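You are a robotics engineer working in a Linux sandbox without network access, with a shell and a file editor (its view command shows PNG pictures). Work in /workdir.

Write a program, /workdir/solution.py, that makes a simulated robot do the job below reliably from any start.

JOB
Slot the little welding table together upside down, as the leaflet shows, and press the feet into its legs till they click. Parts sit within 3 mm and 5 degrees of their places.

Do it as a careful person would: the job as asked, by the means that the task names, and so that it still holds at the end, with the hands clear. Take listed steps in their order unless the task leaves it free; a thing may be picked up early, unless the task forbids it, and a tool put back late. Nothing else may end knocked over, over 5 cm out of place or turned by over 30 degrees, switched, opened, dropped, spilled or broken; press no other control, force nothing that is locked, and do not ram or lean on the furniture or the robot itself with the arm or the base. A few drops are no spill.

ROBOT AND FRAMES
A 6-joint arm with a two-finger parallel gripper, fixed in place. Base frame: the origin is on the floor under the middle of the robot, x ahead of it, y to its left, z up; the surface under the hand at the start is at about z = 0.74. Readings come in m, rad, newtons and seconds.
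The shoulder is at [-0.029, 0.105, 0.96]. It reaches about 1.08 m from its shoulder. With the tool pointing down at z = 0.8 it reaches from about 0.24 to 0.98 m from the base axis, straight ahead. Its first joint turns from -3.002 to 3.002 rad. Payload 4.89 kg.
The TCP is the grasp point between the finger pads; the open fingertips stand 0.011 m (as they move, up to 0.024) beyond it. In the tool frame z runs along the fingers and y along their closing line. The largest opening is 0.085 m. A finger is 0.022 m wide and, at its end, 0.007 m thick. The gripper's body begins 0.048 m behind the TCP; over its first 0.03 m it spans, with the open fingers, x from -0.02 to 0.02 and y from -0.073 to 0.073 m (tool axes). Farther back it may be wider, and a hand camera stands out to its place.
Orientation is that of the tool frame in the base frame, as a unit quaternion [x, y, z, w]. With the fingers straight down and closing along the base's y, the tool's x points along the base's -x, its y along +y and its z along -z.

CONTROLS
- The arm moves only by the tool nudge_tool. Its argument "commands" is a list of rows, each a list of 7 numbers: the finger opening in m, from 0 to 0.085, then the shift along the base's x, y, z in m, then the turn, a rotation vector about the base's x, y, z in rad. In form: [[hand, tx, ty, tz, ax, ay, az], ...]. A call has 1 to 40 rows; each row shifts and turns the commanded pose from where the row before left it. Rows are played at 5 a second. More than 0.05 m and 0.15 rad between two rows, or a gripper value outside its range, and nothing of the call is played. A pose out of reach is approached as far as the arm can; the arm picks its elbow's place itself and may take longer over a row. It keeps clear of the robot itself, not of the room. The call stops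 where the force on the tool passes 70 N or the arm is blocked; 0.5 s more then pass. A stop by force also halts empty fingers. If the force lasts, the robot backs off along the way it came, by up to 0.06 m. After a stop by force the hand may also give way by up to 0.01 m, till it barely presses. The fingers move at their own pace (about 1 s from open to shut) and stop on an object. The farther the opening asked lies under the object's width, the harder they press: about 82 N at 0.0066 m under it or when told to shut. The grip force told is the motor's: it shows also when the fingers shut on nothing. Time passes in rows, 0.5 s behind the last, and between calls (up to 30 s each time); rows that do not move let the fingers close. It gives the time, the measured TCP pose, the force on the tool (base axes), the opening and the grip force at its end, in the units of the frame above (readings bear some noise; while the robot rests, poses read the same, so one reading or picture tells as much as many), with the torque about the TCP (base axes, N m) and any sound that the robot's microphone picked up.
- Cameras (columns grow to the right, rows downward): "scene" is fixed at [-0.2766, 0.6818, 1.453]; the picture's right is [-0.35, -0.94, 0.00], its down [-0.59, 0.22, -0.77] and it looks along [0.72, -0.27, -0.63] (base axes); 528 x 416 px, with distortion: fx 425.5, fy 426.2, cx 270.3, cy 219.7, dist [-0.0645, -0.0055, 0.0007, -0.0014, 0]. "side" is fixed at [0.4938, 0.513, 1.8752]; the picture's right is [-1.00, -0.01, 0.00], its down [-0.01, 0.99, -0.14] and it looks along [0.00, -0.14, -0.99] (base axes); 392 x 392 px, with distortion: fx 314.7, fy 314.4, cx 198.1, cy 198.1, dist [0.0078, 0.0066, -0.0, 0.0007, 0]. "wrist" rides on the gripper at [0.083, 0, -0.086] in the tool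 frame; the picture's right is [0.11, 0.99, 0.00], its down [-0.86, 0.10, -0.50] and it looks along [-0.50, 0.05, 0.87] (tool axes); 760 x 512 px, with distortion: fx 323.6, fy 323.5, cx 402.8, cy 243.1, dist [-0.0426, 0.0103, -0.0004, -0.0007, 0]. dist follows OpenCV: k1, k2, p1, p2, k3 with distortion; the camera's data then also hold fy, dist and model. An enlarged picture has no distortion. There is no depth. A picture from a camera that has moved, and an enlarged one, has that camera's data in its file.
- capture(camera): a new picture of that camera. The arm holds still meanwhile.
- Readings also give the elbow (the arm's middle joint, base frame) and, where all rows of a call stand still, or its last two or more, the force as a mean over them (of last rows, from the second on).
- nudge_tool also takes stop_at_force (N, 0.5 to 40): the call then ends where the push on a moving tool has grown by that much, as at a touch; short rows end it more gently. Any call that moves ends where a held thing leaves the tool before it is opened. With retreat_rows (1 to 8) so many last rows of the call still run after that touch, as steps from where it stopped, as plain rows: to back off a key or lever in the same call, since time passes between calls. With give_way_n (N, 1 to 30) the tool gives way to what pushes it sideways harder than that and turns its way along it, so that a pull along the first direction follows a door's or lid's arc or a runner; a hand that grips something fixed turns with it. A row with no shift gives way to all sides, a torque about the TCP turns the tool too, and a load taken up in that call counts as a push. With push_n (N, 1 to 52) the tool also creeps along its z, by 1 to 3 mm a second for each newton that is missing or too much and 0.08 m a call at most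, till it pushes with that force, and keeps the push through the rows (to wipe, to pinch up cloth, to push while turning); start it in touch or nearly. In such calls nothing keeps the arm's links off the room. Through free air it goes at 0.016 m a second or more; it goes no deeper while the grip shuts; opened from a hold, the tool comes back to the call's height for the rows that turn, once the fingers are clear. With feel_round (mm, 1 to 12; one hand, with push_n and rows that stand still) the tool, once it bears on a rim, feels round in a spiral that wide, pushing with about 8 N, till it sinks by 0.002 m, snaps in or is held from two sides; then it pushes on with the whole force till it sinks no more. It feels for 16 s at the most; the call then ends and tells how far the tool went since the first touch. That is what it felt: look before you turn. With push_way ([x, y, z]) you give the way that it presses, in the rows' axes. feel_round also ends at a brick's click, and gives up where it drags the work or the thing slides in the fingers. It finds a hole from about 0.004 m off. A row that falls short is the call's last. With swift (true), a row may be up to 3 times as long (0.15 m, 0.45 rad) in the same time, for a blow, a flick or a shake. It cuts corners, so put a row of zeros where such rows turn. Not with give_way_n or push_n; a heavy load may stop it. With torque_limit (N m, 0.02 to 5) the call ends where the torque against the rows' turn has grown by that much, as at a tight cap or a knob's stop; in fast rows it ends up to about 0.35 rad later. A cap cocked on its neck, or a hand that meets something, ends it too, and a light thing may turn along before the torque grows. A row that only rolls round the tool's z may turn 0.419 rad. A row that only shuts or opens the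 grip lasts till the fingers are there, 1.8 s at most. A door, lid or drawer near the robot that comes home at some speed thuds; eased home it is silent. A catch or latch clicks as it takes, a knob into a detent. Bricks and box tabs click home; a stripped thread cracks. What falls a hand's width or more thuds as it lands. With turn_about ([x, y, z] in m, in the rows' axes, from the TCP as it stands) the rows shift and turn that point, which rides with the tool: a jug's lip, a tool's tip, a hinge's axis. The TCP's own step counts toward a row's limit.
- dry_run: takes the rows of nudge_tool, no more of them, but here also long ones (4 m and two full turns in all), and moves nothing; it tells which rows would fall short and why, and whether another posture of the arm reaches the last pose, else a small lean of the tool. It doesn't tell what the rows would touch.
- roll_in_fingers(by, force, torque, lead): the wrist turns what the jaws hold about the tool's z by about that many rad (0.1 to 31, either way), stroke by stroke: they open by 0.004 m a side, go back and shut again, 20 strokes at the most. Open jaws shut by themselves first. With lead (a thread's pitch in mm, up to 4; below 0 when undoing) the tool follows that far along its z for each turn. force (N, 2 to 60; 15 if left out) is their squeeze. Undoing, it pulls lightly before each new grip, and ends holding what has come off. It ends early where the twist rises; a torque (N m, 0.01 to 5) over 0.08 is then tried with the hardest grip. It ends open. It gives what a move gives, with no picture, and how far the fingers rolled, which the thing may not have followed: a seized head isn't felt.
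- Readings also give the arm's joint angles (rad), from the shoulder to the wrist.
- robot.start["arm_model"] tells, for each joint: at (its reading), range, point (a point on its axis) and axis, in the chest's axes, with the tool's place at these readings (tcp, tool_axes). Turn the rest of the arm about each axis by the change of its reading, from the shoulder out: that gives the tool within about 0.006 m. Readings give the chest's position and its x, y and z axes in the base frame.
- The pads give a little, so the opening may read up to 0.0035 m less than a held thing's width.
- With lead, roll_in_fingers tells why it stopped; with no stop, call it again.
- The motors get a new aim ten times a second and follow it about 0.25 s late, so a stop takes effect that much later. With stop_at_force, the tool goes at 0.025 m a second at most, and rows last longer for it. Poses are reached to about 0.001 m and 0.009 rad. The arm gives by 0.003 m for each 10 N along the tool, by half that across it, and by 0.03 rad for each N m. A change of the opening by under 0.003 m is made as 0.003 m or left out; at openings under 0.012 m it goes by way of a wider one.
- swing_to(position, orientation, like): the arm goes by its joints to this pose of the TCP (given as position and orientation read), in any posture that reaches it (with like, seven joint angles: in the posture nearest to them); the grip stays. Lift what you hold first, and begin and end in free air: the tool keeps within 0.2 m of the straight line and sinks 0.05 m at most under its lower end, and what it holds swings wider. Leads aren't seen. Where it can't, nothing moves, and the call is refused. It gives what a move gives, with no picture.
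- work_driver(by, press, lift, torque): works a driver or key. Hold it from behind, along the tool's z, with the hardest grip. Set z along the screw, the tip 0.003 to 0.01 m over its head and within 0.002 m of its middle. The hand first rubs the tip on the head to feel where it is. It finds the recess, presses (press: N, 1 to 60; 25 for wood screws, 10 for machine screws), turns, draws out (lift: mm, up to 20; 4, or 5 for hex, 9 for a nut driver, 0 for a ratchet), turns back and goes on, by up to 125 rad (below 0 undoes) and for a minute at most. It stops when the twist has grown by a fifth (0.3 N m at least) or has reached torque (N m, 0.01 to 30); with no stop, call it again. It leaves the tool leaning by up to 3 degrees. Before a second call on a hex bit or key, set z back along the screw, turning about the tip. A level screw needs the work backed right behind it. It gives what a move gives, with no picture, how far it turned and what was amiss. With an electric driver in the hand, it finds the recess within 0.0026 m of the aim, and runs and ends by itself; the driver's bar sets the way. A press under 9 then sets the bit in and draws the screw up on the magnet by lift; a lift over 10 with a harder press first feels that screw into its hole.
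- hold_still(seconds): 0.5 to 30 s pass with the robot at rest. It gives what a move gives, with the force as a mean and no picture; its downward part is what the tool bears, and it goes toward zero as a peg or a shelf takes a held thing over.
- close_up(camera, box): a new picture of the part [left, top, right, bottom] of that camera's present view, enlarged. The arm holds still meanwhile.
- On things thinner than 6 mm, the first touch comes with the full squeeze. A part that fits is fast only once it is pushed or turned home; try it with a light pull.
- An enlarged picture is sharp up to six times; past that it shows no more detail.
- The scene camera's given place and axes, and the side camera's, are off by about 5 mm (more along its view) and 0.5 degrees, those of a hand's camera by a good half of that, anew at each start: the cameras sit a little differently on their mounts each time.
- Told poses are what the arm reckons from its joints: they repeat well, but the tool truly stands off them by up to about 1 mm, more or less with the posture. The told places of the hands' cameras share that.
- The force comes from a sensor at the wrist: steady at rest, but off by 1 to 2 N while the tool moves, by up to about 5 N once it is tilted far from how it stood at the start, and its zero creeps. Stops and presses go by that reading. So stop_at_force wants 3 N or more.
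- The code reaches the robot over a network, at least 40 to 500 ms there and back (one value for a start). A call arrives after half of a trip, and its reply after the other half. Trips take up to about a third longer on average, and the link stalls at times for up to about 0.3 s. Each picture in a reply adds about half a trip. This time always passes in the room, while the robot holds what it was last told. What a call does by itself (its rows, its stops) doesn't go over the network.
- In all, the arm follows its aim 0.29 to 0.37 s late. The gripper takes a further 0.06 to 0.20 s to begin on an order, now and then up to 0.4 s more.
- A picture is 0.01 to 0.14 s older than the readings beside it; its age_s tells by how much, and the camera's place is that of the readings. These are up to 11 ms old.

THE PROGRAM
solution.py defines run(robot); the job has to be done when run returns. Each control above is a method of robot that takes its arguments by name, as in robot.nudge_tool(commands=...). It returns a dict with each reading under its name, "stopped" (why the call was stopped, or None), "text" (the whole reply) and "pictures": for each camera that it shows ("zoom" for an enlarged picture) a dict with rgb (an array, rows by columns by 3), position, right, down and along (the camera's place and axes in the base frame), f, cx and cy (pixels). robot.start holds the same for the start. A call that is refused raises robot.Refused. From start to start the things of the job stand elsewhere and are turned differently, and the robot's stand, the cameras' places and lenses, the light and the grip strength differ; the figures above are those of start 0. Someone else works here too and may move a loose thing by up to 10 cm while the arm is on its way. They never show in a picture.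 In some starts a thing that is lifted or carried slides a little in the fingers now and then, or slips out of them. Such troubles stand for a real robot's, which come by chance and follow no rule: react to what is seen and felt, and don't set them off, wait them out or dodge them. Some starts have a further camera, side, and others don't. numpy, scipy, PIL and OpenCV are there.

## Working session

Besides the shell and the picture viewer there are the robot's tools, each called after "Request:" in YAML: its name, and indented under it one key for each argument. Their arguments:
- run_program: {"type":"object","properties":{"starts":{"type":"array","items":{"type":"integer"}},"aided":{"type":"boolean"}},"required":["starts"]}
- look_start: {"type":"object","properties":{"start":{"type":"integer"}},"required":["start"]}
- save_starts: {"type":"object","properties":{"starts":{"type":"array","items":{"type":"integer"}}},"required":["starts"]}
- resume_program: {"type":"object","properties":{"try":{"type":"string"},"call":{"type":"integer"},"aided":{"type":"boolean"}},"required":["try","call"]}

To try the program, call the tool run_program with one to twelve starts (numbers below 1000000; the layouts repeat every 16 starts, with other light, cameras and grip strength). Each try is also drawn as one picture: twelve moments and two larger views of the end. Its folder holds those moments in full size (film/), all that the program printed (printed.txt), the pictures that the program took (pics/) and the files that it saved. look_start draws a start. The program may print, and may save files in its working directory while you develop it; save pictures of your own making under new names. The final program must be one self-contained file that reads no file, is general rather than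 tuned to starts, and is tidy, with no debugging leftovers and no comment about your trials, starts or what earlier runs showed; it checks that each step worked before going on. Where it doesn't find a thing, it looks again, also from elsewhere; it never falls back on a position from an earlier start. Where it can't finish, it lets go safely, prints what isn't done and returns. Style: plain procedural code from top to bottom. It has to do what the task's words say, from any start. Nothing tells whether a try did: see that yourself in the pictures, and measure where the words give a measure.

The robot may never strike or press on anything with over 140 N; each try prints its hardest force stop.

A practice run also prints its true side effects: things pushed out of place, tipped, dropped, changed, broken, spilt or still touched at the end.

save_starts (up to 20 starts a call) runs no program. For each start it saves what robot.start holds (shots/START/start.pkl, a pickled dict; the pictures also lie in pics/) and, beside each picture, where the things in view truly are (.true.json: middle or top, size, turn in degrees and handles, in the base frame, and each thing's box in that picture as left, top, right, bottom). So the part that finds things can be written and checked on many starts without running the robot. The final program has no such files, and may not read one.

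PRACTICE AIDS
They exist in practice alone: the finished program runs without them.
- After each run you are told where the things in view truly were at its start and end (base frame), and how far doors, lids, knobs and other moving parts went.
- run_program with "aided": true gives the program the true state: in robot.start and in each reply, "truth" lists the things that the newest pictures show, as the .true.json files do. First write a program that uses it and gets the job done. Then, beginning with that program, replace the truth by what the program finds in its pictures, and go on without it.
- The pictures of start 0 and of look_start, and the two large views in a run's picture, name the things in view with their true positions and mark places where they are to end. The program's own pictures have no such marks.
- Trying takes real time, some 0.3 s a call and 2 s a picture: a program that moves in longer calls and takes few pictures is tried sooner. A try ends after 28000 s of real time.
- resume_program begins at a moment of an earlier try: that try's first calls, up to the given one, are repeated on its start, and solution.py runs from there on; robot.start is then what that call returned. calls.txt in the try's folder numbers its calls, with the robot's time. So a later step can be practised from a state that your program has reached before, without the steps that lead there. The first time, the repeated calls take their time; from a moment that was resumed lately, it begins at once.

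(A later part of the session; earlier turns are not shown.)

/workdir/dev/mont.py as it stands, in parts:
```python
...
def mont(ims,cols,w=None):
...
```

View /workdir/dev/a.png

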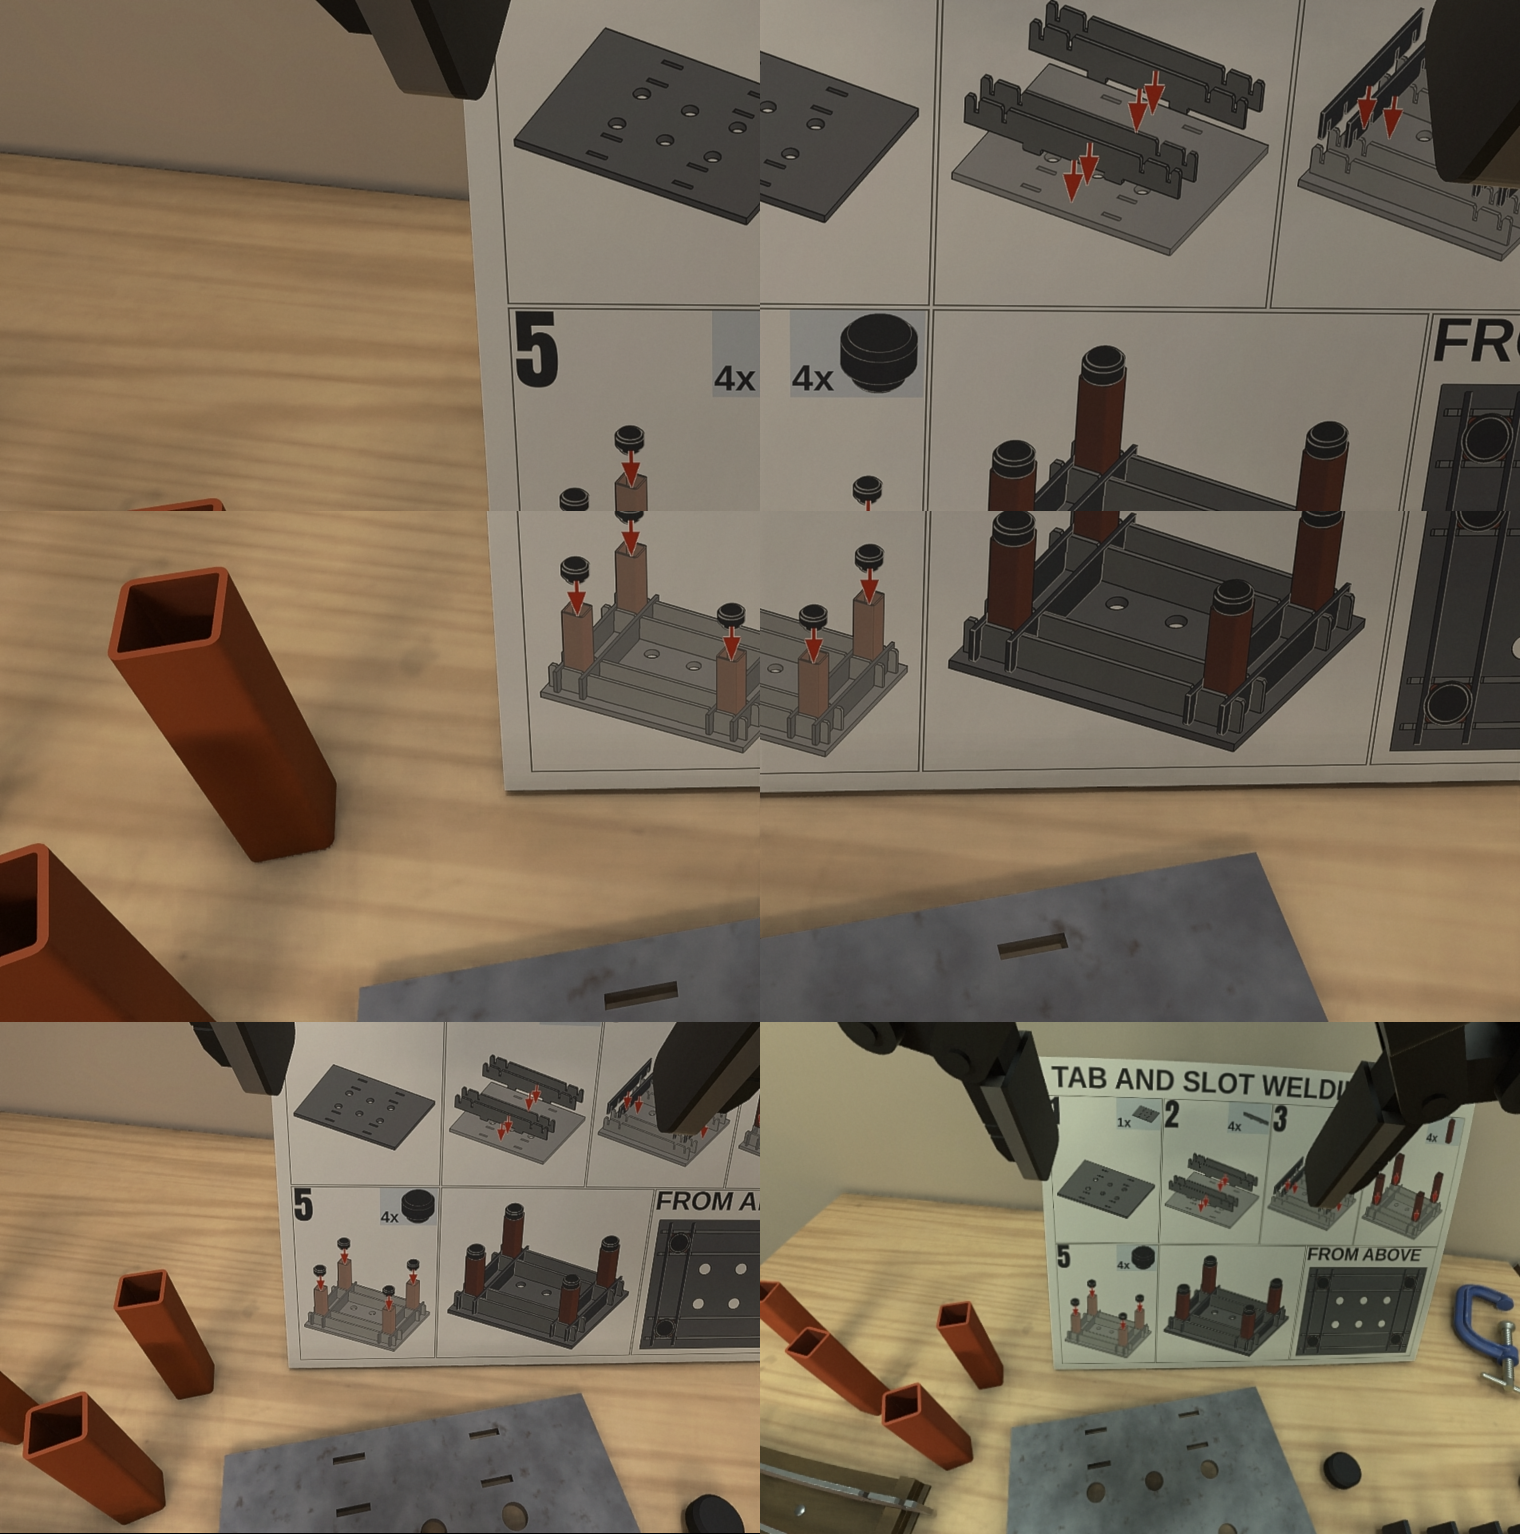

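View /workdir/dev/b.png

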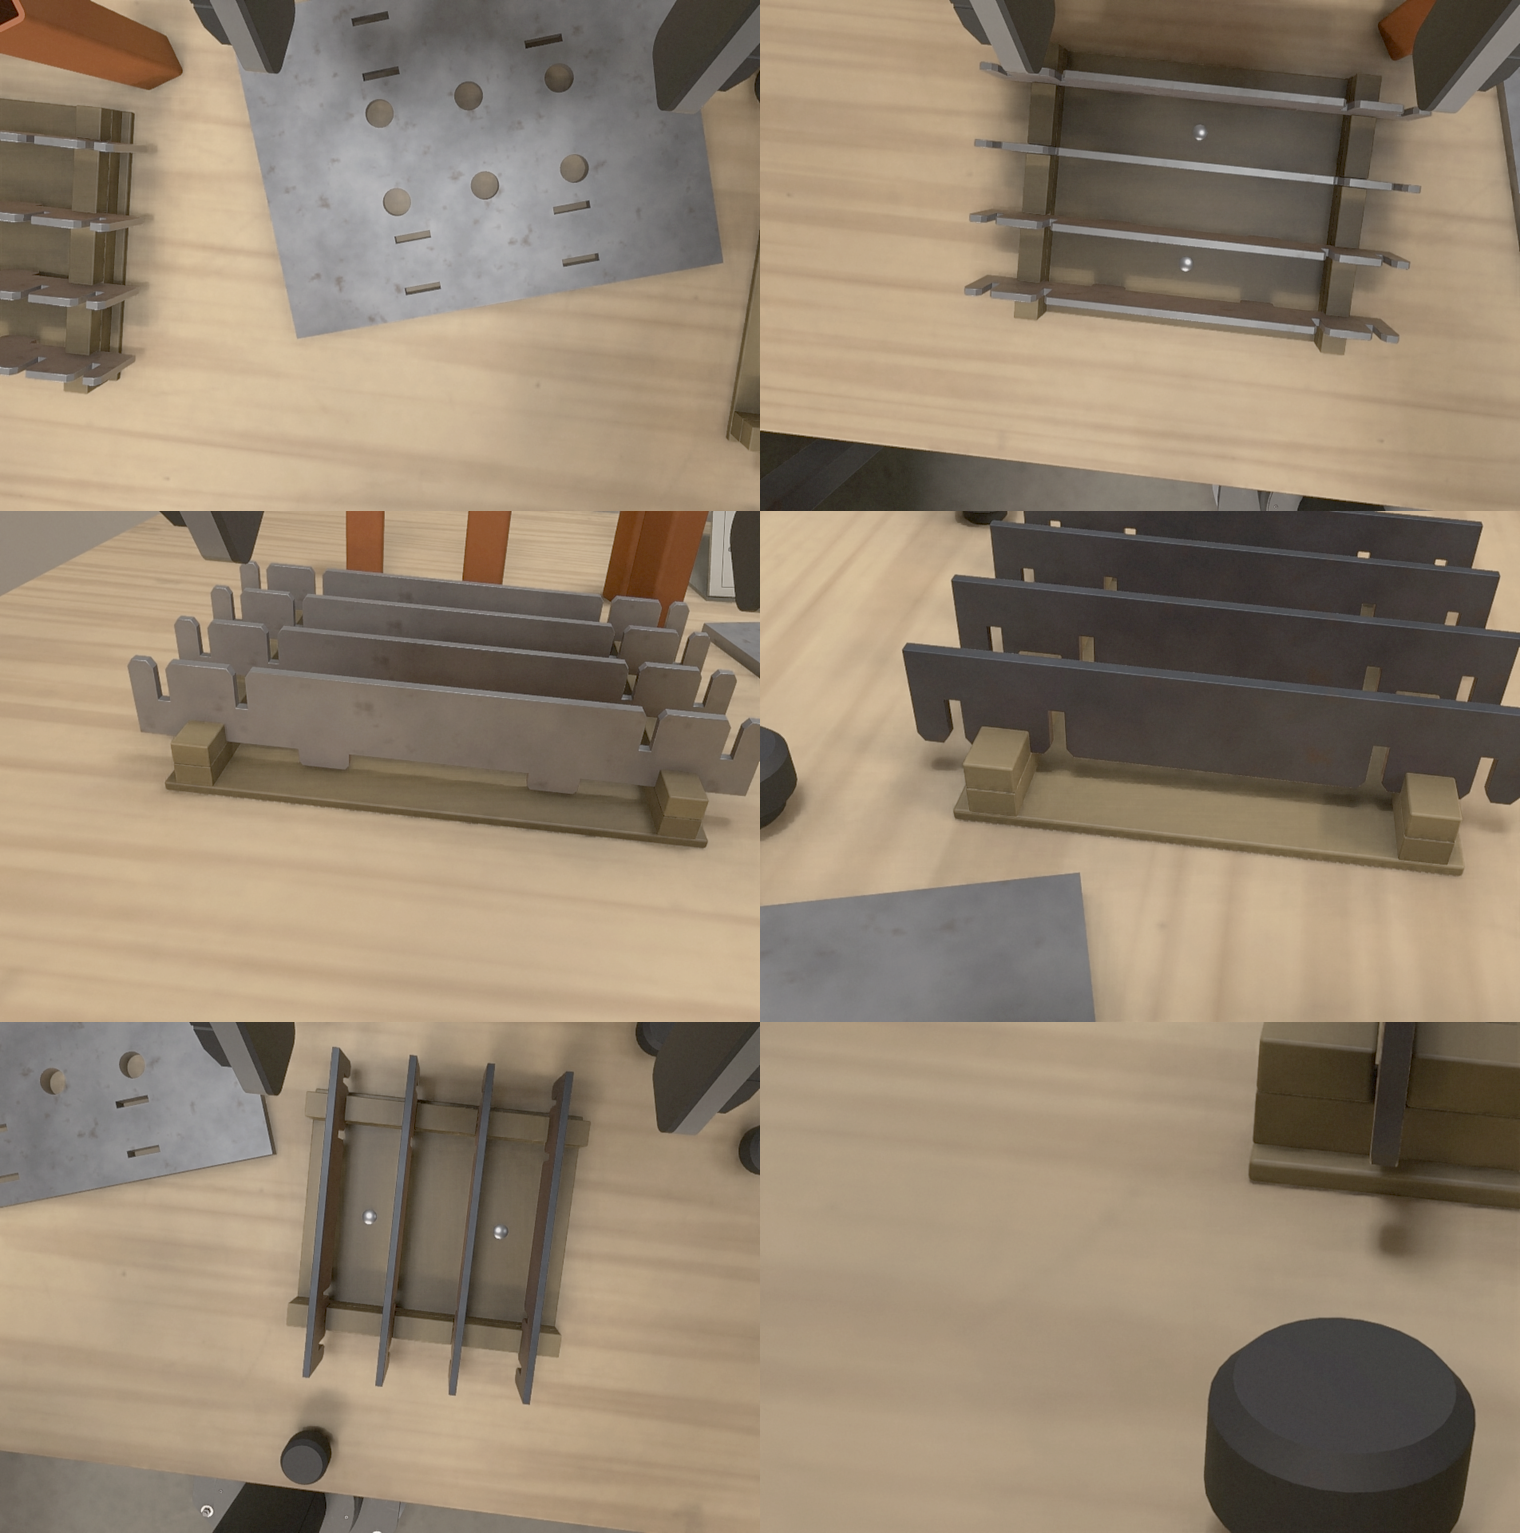

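Request:
save_starts:
  starts: [16,17,30,46,1006,5010,77778,999998,123456,26,42,19]

```text
shots/16: start.pkl, pics/000_scene.true.json, pics/000_wrist.true.json, pics/000_side.true.json
shots/17: start.pkl, pics/000_scene.true.json, pics/000_wrist.true.json, pics/000_side.true.json
shots/30: start.pkl, pics/000_scene.true.json, pics/000_wrist.true.json, pics/000_side.true.json
shots/46: start.pkl, pics/000_scene.true.json, pics/000_wrist.true.json, pics/000_side.true.json
shots/1006: start.pkl, pics/000_scene.true.json, pics/000_wrist.true.json, pics/000_side.true.json
shots/5010: start.pkl, pics/000_scene.true.json, pics/000_wrist.true.json, pics/000_side.true.json
shots/77778: start.pkl, pics/000_scene.true.json, pics/000_wrist.true.json, pics/000_side.true.json
shots/999998: start.pkl, pics/000_scene.true.json, pics/000_wrist.true.json, pics/000_side.true.json
shots/123456: start.pkl, pics/000_scene.true.json, pics/000_wrist.true.json, pics/000_side.true.json
shots/26: start.pkl, pics/000_scene.true.json, pics/000_wrist.true.json, pics/000_side.true.json
shots/42: start.pkl, pics/000_scene.true.json, pics/000_wrist.true.json, pics/000_side.true.json
shots/19: start.pkl, pics/000_scene.true.json, pics/000_wrist.true.json, pics/000_side.true.json
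```

Request:
look_start:
  start: 14

```text
clock: 0.0
position: [0.2629, 0.3854, 0.9921]
orientation: [-0.001, 1.0, 0.0, 0.0]
ft_force: [0.0, 0.0, 0.0]
ft_torque: [0.0, 0.0, 0.0]
grip_width: 0.0852
finger_force: 0.0
joint angles: [0.773, -0.115, 0.0, 2.073, 1.958, 1.571, 0.771]
elbow: [0.0201, -0.0289, 1.3821]
chest position: [-0.0001, 0.0001, 0.9599]
chest axes: [[1.0, -0.0001, 0.0], [0.0001, 1.0, 0.0], [0.0, 0.0, 1.0]]
pictures: runs/004_start14/pics/000_scene.png, runs/004_start14/pics/000_wrist.png, runs/004_start14/pics/000_side.png
```

```bash
cd /workdir; python3 - <<'E'
import json,pickle,numpy as np,cv2
for s in [0,16,123456,1,17,14,30,46,1006,999998,2,5010,77778,10,26,42]:
    d=pickle.load(open(f'shots/{s}/start.pkl','rb'))
    th={}
    for c in d['pictures']:
        for t in json.load(open(f'shots/{s}/pics/000_{c}.true.json'))['things']:
            th[(t['name'],tuple(t['centre']))]=t
    k=sorted(th)
    print(s,s%16,d['position'],list(d['pictures']),d['pictures']['scene']['position'],d['pictures']['wrist']['rgb'].shape,d['pictures']['wrist']['f'],k[3],k[-1])
ims=[]
for s,c in [(14,'side'),(14,'scene'),(30,'side'),(30,'scene'),(46,'side'),(46,'scene')]:
    try:
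        b=np.array([t['box'] for t in json.load(open(f'shots/{s}/pics/000_{c}.true.json'))['things'] if t['name']=='cross rib' and 'box' in t])
    except Exception as e: print(e);continue
    im=cv2.imread(f'shots/{s}/pics/000_{c}.png');cx,cy=(b[:,:2].mean(0)+b[:,2:].mean(0))/2
    ims.append(cv2.resize(cv2.getRectSubPix(im,(130,130),(cx,cy)),(400,400),interpolation=cv2.INTER_CUBIC))
import sys;sys.path.insert(0,'dev');from mont import mont
cv2.imwrite('dev/a.png',(255*(mont(ims,3)/255)**.6).astype(np.uint8))
E
```

```text
0 0 [0.4167, 0.4773, 1.0123] ['scene', 'wrist', 'side'] [-0.2766  0.6818  1.453 ] (512, 760, 3) 323.6 ('cross rib', (0.711, 0.151, 0.771)) ('table leg', (0.538, 0.771, 0.799))
16 0 [0.0539, 0.545, 1.0439] ['scene', 'wrist', 'side'] [ 0.7842 -0.4739  1.8299] (512, 760, 3) 254.0 ('cross rib', (0.711, 0.151, 0.771)) ('table leg', (0.538, 0.771, 0.799))
123456 0 [0.2768, 0.527, 0.9951] ['scene', 'wrist', 'side'] [ 0.5797 -0.1274  1.7047] (512, 760, 3) 285.4 ('cross rib', (0.711, 0.151, 0.771)) ('table leg', (0.538, 0.771, 0.799))
1 1 [0.4212, 0.4538, 1.0451] ['scene', 'wrist', 'side'] [ 0.7248 -0.6403  1.7291] (512, 760, 3) 349.7 ('cross rib', (0.688, 0.105, 0.764)) ('table leg', (0.555, 0.648, 0.792))
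17 1 [0.4578, 0.256, 1.0551] ['scene', 'wrist', 'side'] [-0.5017  0.6477  1.6918] (512, 760, 3) 310.3 ('cross rib', (0.688, 0.105, 0.764)) ('table leg', (0.555, 0.648, 0.792))
14 14 [0.2629, 0.3854, 0.9921] ['scene', 'wrist', 'side'] [ 0.3651 -0.4854  1.3972] (512, 760, 3) 352.8 ('cross rib', (0.768, 0.031, 0.771)) ('table leg', (0.598, 0.593, 0.796))
30 14 [0.5523, 0.0945, 1.0801] ['scene', 'wrist', 'side'] [-0.0447  0.5954  1.5883] (512, 760, 3) 276.2 ('cross rib', (0.768, 0.031, 0.771)) ('table leg', (0.598, 0.593, 0.796))
46 14 [0.4136, 0.4495, 1.07] ['scene', 'wrist', 'side'] [ 0.5215 -0.5252  1.3729] (512, 760, 3) 312.1 ('cross rib', (0.768, 0.031, 0.771)) ('table leg', (0.598, 0.593, 0.796))
1006 14 [0.1057, 0.5695, 1.0791] ['scene', 'wrist', 'side'] [ 0.449  -0.6873  1.8305] (512, 760, 3) 279.4 ('cross rib', (0.768, 0.031, 0.771)) ('table leg', (0.598, 0.593, 0.796))
999998 14 [0.1124, 0.57, 0.9816] ['scene', 'wrist', 'side'] [ 0.4632 -0.5376  1.4001] (512, 760, 3) 333.4 ('cross rib', (0.768, 0.031, 0.771)) ('table leg', (0.598, 0.593, 0.796))
2 2 [-0.1218, 0.4906, 0.9833] ['scene', 'wrist', 'side'] [ 0.7066 -0.6158  1.5575] (512, 760, 3) 310.5 ('cross rib', (0.68, 0.278, 0.762)) ('table leg', (0.426, 0.762, 0.79))
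5010 2 [0.0368, 0.4663, 1.0448] ['scene', 'wrist', 'side'] [ 0.4714 -0.0908  1.6333] (512, 760, 3) 241.9 ('cross rib', (0.679, 0.278, 0.762)) ('table leg', (0.425, 0.762, 0.79))
77778 2 [0.3671, 0.5001, 0.9961] ['scene', 'wrist', 'side'] [-0.3627  0.8772  1.3806] (512, 760, 3) 262.5 ('cross rib', (0.68, 0.278, 0.762)) ('table leg', (0.426, 0.762, 0.79))
10 10 [0.0994, 0.4701, 1.0594] ['scene', 'wrist', 'side'] [-0.0267  0.5946  1.6856] (512, 760, 3) 261.7 ('cross rib', (0.858, 0.282, 0.767)) ('table leg', (0.533, 0.75, 0.794))
26 10 [0.6239, 0.1112, 1.049] ['scene', 'wrist', 'side'] [-0.4628  0.7579  1.6635] (512, 760, 3) 263.5 ('cross rib', (0.858, 0.282, 0.767)) ('table leg', (0.533, 0.75, 0.794))
42 10 [0.5153, 0.2197, 0.9932] ['scene', 'wrist', 'side'] [ 0.8857 -0.231   1.4723] (512, 760, 3) 290.1 ('cross rib', (0.858, 0.282, 0.767)) ('table leg', (0.533, 0.75, 0.794))
```

View /workdir/dev/a.png

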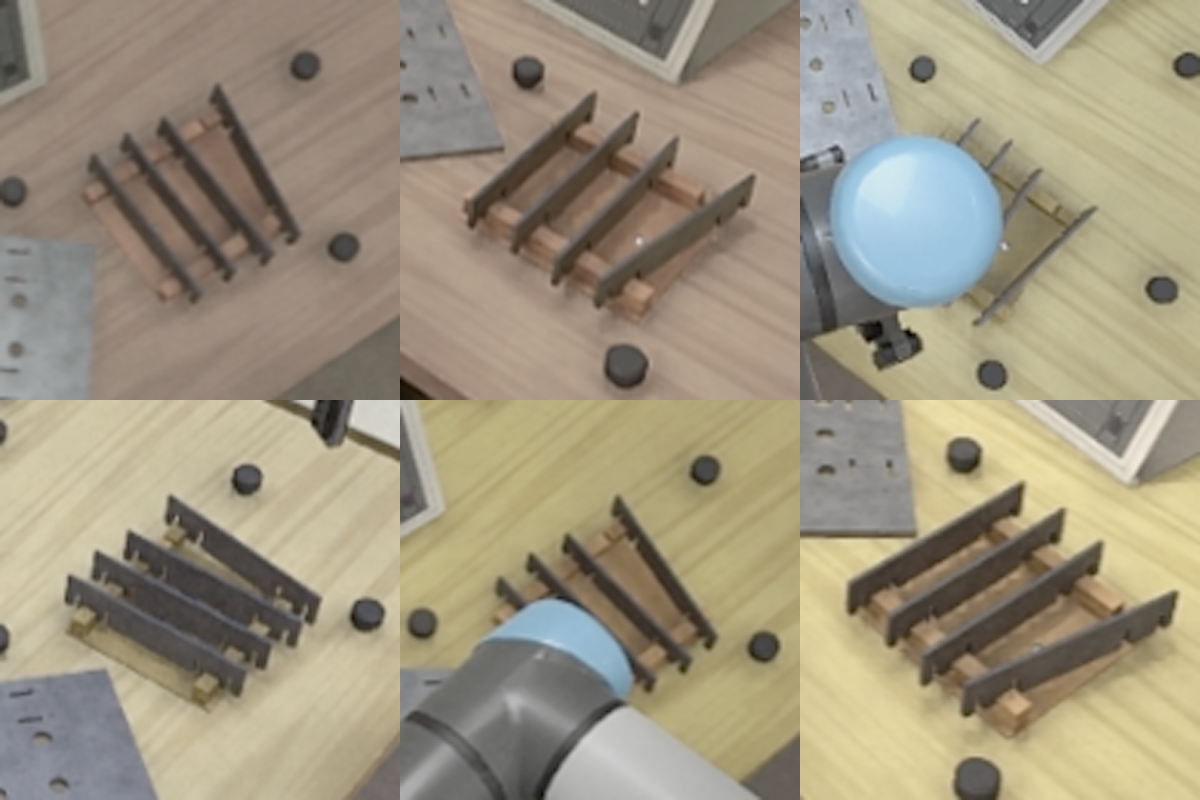

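```bash
cd /workdir; cat > dev/base.py <<'E'
import numpy as np, pickle
from scipy.spatial.transform import Rotation as Rot
np.set_printoptions(precision=4,suppress=True,linewidth=200)
S={};OUT=[]
def down(yaw,pitch=0):
    R=np.array([[np.cos(yaw),np.sin(yaw),0],[np.sin(yaw),-np.cos(yaw),0],[0,0,-1.]]).T
    return R@Rot.from_rotvec([0,pitch,0]).as_matrix()
def rep(r,tag=''):
    S['r']=r
    e=(np.array(r['position'])-S['p'])*1000;w=Rot.from_matrix(Rot.from_quat(r['orientation']).as_matrix()@S['R'].T).as_rotvec()*1000
    ex={k:v for k,v in r.items() if k not in('stopped','text','clock','position','orientation','ft_force','ft_torque','grip_width','finger_force','joint angles','elbow',"joints allow a turn about the tool's z of",'chest position','chest axes','truth','pictures')}
    print(tag,r['clock'],e.round(2),w.round(1),r['ft_force'],r['ft_torque'],r['grip_width'],r['finger_force'],r['stopped'],ex)
def go(robot,p,R,g=None,step=.045,tag='',still=0,**k):
    g=S['g'] if g is None else g;S['g']=g
    d=np.array(p)-S['p'];w=Rot.from_matrix(R@S['R'].T).as_rotvec()
    n=int(max(np.linalg.norm(d)/step,np.linalg.norm(w)/.14))+1
    r=robot.nudge_tool(commands=[[g,*(d/n),*(w/n)]]*n+[[g,0,0,0,0,0,0]]*still,**k)
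    S['p']=np.array(p);S['R']=R
    rep(r,tag)
    return r
def proj(c,P):
    d=np.array(P)-c['position'];z=d@c['along']
    return np.array([c['cx']+c['f']*(d@c['right'])/z,c['cy']+c['f']*(d@c['down'])/z]).T
def shot(robot,tag,cam='wrist',box=None):
    r=robot.capture(camera=cam) if box is None else robot.close_up(camera=cam,box=[int(b) for b in box])
    c=dict(list(r['pictures'].values())[0]);c.update(tag=tag,cam=cam,box=box,read={k:v for k,v in S['r'].items() if k!='pictures'},truth=r.get('truth'),cmd=(S['p'],S['R']),keys=list(r))
    OUT.append(c);return c
def init(robot):
    s=robot.start;S['r']=s;S['g']=.085
    S['p']=np.array(s['position']);S['R']=Rot.from_quat(s['orientation']).as_matrix()
    w=s['pictures']['wrist'];S['cp']=S['R'].T@(w['position']-S['p']);S['cR']=S['R'].T@np.array([w['right'],w['down'],w['along']]).T;S['w']=w
def wbox(P,m=5):
    A=S['R']@S['cR'];c=dict(S['w']);c.update(position=S['p']+S['R']@S['cp'],right=A[:,0],down=A[:,1],along=A[:,2])
    u=proj(c,P);return [*np.maximum(u.min(0)-m,0),*np.minimum(u.max(0)+m,[760,512])]
def ring(c,r): a=np.linspace(0,6.28,24);return np.array(c)+r*np.c_[np.cos(a),np.sin(a),0*a]
E
cat dev/base.py > solution.py; cat >> solution.py <<'E'
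def run(robot):
    try: run2(robot)
    finally: pickle.dump(OUT,open('out.pkl','wb'))
def run2(robot):
    init(robot);a=np.radians(35);sc=robot.start['pictures']['scene']
    C=np.array([.545,.41,.741])
    for yaw,pitch,h,ang in [(0,0,.26,.15),(1.3,0,.28,.15),(2.6,0,.26,.15),(1.3,.4,.3,.15),(0,.45,.26,.15),(-1.3,0,.28,.15),(-2.6,0,.26,.15),(-1.3,-.4,.3,.15),(0,-.4,.28,.15),(0,0,.16,.15),(0,0,.45,.15)]:
        R=down(a+np.pi+yaw,pitch);d=R@[-np.sin(ang),0,np.cos(ang)]
        go(robot,C-d*h-R@S['cp'],R,tag='view')
        go(robot,S['p'],R,tag='  still')
        c=shot(robot,'plate',box=wbox(ring(C,.13)))
        print('   cam',(c['position']-S['p']-R@S['cp'])*1000, Rot.from_matrix(np.array([c['right'],c['down'],c['along']]).T@S['cR'].T@R.T).as_rotvec()*1000)
    shot(robot,'platewide');print(OUT[-1]['keys'],S['r']['orientation'],S['r']['joint angles'])
    print(robot.dry_run(commands=[[.085,.4,.4,0,0,0,0]]))
    def show(tag,size):
        p=np.array([.58,.1,1.12]);v=sc['position']-p;v/=np.linalg.norm(v)
        z=np.array([0,0,-1.])+v*v[2];z/=np.linalg.norm(z)
        p0,R0=S['p'],S['R']
        go(robot,p,down(a+np.pi),tag='show')
        R=np.array([np.cross(-v,z),-v,z]).T
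        go(robot,p,R,tag='show',still=3)
        for k in size:
            u=proj(sc,p+z*k[1]);shot(robot,tag,'scene',[u[0]-k[0],u[1]-k[0]*.78,u[0]+k[0],u[1]+k[0]*.78])
        R=np.array([v,np.cross(z,v),z]).T
        go(robot,p,R,tag='show',still=3)
        u=proj(sc,p-z*.03);shot(robot,tag+'_x','scene',[u[0]-60,u[1]-47,u[0]+60,u[1]+47])
        go(robot,p,down(a+np.pi),tag='show');go(robot,p0,R0)
    for tag,P,yaw,g0,g1,size in [('long',[.27,.598,.782],-55,.024,0,[(80,0),(140,-.12)]),('cross',[.616,.21,.782],215,.024,0,[(62,0)]),('leg',[.487,.602,.843],245,.05,.018,[(50,.05)]),('foot',[.482,.121,.768],215,.05,.022,[(44,0)])]:
        R=down(np.radians(yaw));P=np.array(P)
        go(robot,[*P[:2],.98],R,g0);go(robot,P+[0,0,.07]-R@[.06,0,0],R);shot(robot,tag+'_above');go(robot,P+[0,0,.04],R)
        go(robot,P,R,tag='down',stop_at_force=10);shot(robot,tag+'_open')
        go(robot,P,R,g1,tag='shut');go(robot,P+[0,0,.03],R,tag='lift',step=.01);go(robot,[*P[:2],1.02],R,tag='lift',still=3)
        shot(robot,tag+'_held');shot(robot,tag+'_heldz',box=[250,0,550,400])
        show(tag+'_side',size)
        shot(robot,tag+'_heldz2',box=[250,0,550,400])
        go(robot,P+[0,0,.03],R);go(robot,P+[0,0,.0005],R,tag='back',stop_at_force=8);go(robot,S['p'],R,g0,tag='open');go(robot,[*P[:2],.98],R,tag='up')
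E
```

```text
(no output)
```

Request:
run_program:
  starts: [1]
  aided: true

```text
start 1: the program ran to its end; ended at 221 s after 128 calls; force stops 0; side effects: none; picture: runs/005_start1/film.png
truly, at the start (base frame, m): long rib middle [0.27, 0.598, 0.76], turned -55.0 degrees; cross rib middle [0.616, 0.21, 0.764], turned -55.0 degrees; table leg middle [0.438, 0.809, 0.792], turned -50.0 degrees; long rib middle [0.305, 0.623, 0.76], turned -55.0 degrees; cross rib middle [0.64, 0.175, 0.764], turned -55.0 degrees; table leg middle [0.555, 0.648, 0.792], turned -36.0 degrees; long rib middle [0.34, 0.647, 0.76], turned -55.0 degrees; cross rib middle [0.664, 0.14, 0.764], turned -55.0 degrees; table leg middle [0.455, 0.711, 0.792], turned -61.0 degrees; long rib middle [0.375, 0.671, 0.76], turned -55.0 degrees; cross rib middle [0.688, 0.105, 0.764], turned -55.0 degrees; table leg middle [0.487, 0.602, 0.792], turned -25.0 degrees; rubber foot middle [0.831, 0.131, 0.745], turned 149.0 degrees; rubber foot middle [0.82, 0.035, 0.745], turned 169.0 degrees; rubber foot middle [0.482, 0.121, 0.745], turned -173.0 degrees; rubber foot middle [0.714, 0.312, 0.745], turned 83.0 degrees
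truly, at the end (base frame, m): long rib middle [0.27, 0.599, 0.76], turned -55.0 degrees; cross rib middle [0.614, 0.209, 0.764], turned -56.0 degrees; table leg middle [0.438, 0.809, 0.792], turned -50.0 degrees; long rib middle [0.305, 0.623, 0.76], turned -55.0 degrees; cross rib middle [0.64, 0.175, 0.764], turned -55.0 degrees; table leg middle [0.555, 0.648, 0.792], turned -36.0 degrees; long rib middle [0.34, 0.647, 0.76], turned -55.0 degrees; cross rib middle [0.664, 0.14, 0.764], turned -55.0 degrees; table leg middle [0.455, 0.711, 0.792], turned -61.0 degrees; long rib middle [0.375, 0.671, 0.76], turned -55.0 degrees; cross rib middle [0.688, 0.105, 0.764], turned -55.0 degrees; table leg middle [0.486, 0.602, 0.792], turned -25.0 degrees; rubber foot middle [0.831, 0.131, 0.745], turned 149.0 degrees; rubber foot middle [0.82, 0.035, 0.745], turned 169.0 degrees; rubber foot middle [0.482, 0.121, 0.745], turned -173.0 degrees; rubber foot middle [0.714, 0.312, 0.745], turned 83.0 degrees
9  2.7] [0.1, 0.3, -1.6] [0.19, 0.0, 0.04] 0.0265 77.1 None {'mean force': [0.32, 0.79, -1.7]}
show 170.0 [-1.4  0.  16.8] [ 0.5 -8.2 -1.5] [0.1, 0.6, -2.0] [-0.07, 0.02, 0.0] 0.0265 77.0 None {}
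 173.4 [-1.3  0.2 17.1] [ 2.8 -0.6 -1.2] [-0.2, 0.2, -1.6] [-0.02, -0.04, 0.01] 0.0265 76.2 None {}
 175.7 [-1.   0.1 16.6] [ 4.9 -4.  -1.2] [-0.3, 0.3, -2.1] [-0.03, -0.06, 0.02] 0.0265 76.9 None {}
back 177.8 [-1.  -0.3 16.5] [ 2.1 -3.4 -1.2] [-0.1, 0.9, -1.1] [-0.11, -0.01, 0.01] 0.0265 76.8 None {}
open 179.6 [-1.1 -0.3 16.6] [ 2.8 -0.6 -1.2] [0.2, 1.1, 1.2] [-0.14, 0.02, 0.0] 0.0496 0.1 None {'mean force': [0.01, 0.88, 0.63]}
up 181.3 [-1.6 -0.5 16.8] [ 2.1 -3.4 -1.2] [-0.6, 0.3, -0.2] [-0.03, -0.07, -0.03] 0.0496 0.1 None {}
 184.6 [-2.2  0.  16.7] [ 2.4 -7.6 -1.5] [0.2, 1.6, 0.3] [-0.22, 0.05, 0.0] 0.0496 0.1 None {}
 186.3 [-1.75 -0.01 17.1 ] [-2.6 -5.  -1.5] [-0.3, 0.8, 0.5] [-0.11, -0.05, 0.02] 0.0496 0.1 None {}
 188.2 [-1.6  0.1 16.7] [  1.1 -10.1  -1.5] [0.2, 0.5, 0.4] [-0.07, 0.05, 0.02] 0.0496 0.1 None {}
down 190.7 [-1.9  0.1 16.9] [-2.  -6.9 -1.5] [-0.5, 0.6, 1.1] [-0.08, -0.09, 0.0] 0.0496 0.0 None {}
shut 192.9 [-1.8  0.1 17.1] [-1.4 -8.8 -1.5] [-0.5, 0.6, 1.1] [-0.07, -0.1, 0.0] 0.0216 0.1 None {'mean force': [-0.35, 0.44, 1.09]}
lift 194.7 [-2.1  0.2 16.6] [-1.4 -8.8 -1.5] [-0.4, 0.3, -0.2] [-0.03, -0.05, -0.04] 0.0216 0.1 None {}
lift 197.2 [-2.   0.2 17. ] [-1.4 -8.8 -1.5] [-0.5, 0.7, 0.4] [-0.1, -0.07, -0.02] 0.0216 0.0 None {'mean force': [-0.76, 0.35, 0.7]}
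show 199.9 [-1.9 -0.7 17. ] [-2.  -6.9 -1.5] [-0.6, 0.5, 0.5] [-0.06, -0.1, -0.02] 0.0216 0.0 None {}
show 202.7 [-1.8  0.2 16.9] [-4.6 -3.3  3.2] [0.7, 1.0, -0.4] [-0.09, 0.03, -0.03] 0.0216 0.0 None {'mean force': [0.47, 0.94, 0.2]}
show 207.1 [-1.8  0.2 16.9] [ 7.5 -0.8 -1.8] [0.2, 0.9, 0.1] [-0.01, -0.04, 0.01] 0.0216 0.1 None {'mean force': [0.04, 0.99, 0.35]}
show 210.5 [-1.1 -0.1 17.1] [ 0.5 -8.2  0.4] [0.3, 0.6, 0.9] [-0.07, 0.04, 0.0] 0.0216 0.1 None {}
 212.3 [-1.7 -0.1 16.8] [ 0.5 -8.2  2.9] [0.1, 0.8, 0.4] [-0.11, 0.01, -0.01] 0.0216 0.0 None {}
 214.8 [-1.9 -0.2 17.2] [-0.1 -6.3  2.9] [-0.2, 0.3, 0.9] [-0.04, -0.04, 0.02] 0.0216 0.1 None {}
back 216.9 [-1.6  0.1 16.7] [-2.  -6.9  2.9] [-0.2, 0.0, 0.6] [0.0, -0.04, 0.02] 0.0216 0.1 None {}
open 218.6 [-1.6  0.1 16.8] [-2.  -6.9  2.9] [-0.3, 0.2, 0.6] [-0.02, -0.05, 0.02] 0.0496 0.0 None {'mean force': [-0.14, -0.03, 0.68]}
up 220.6 [-2.5  0.3 17.5] [ 0.5 -8.2  2.9] [-0.5, 0.5, -0.2] [-0.07, -0.07, -0.03] 0.0496 0.1 None {}
```

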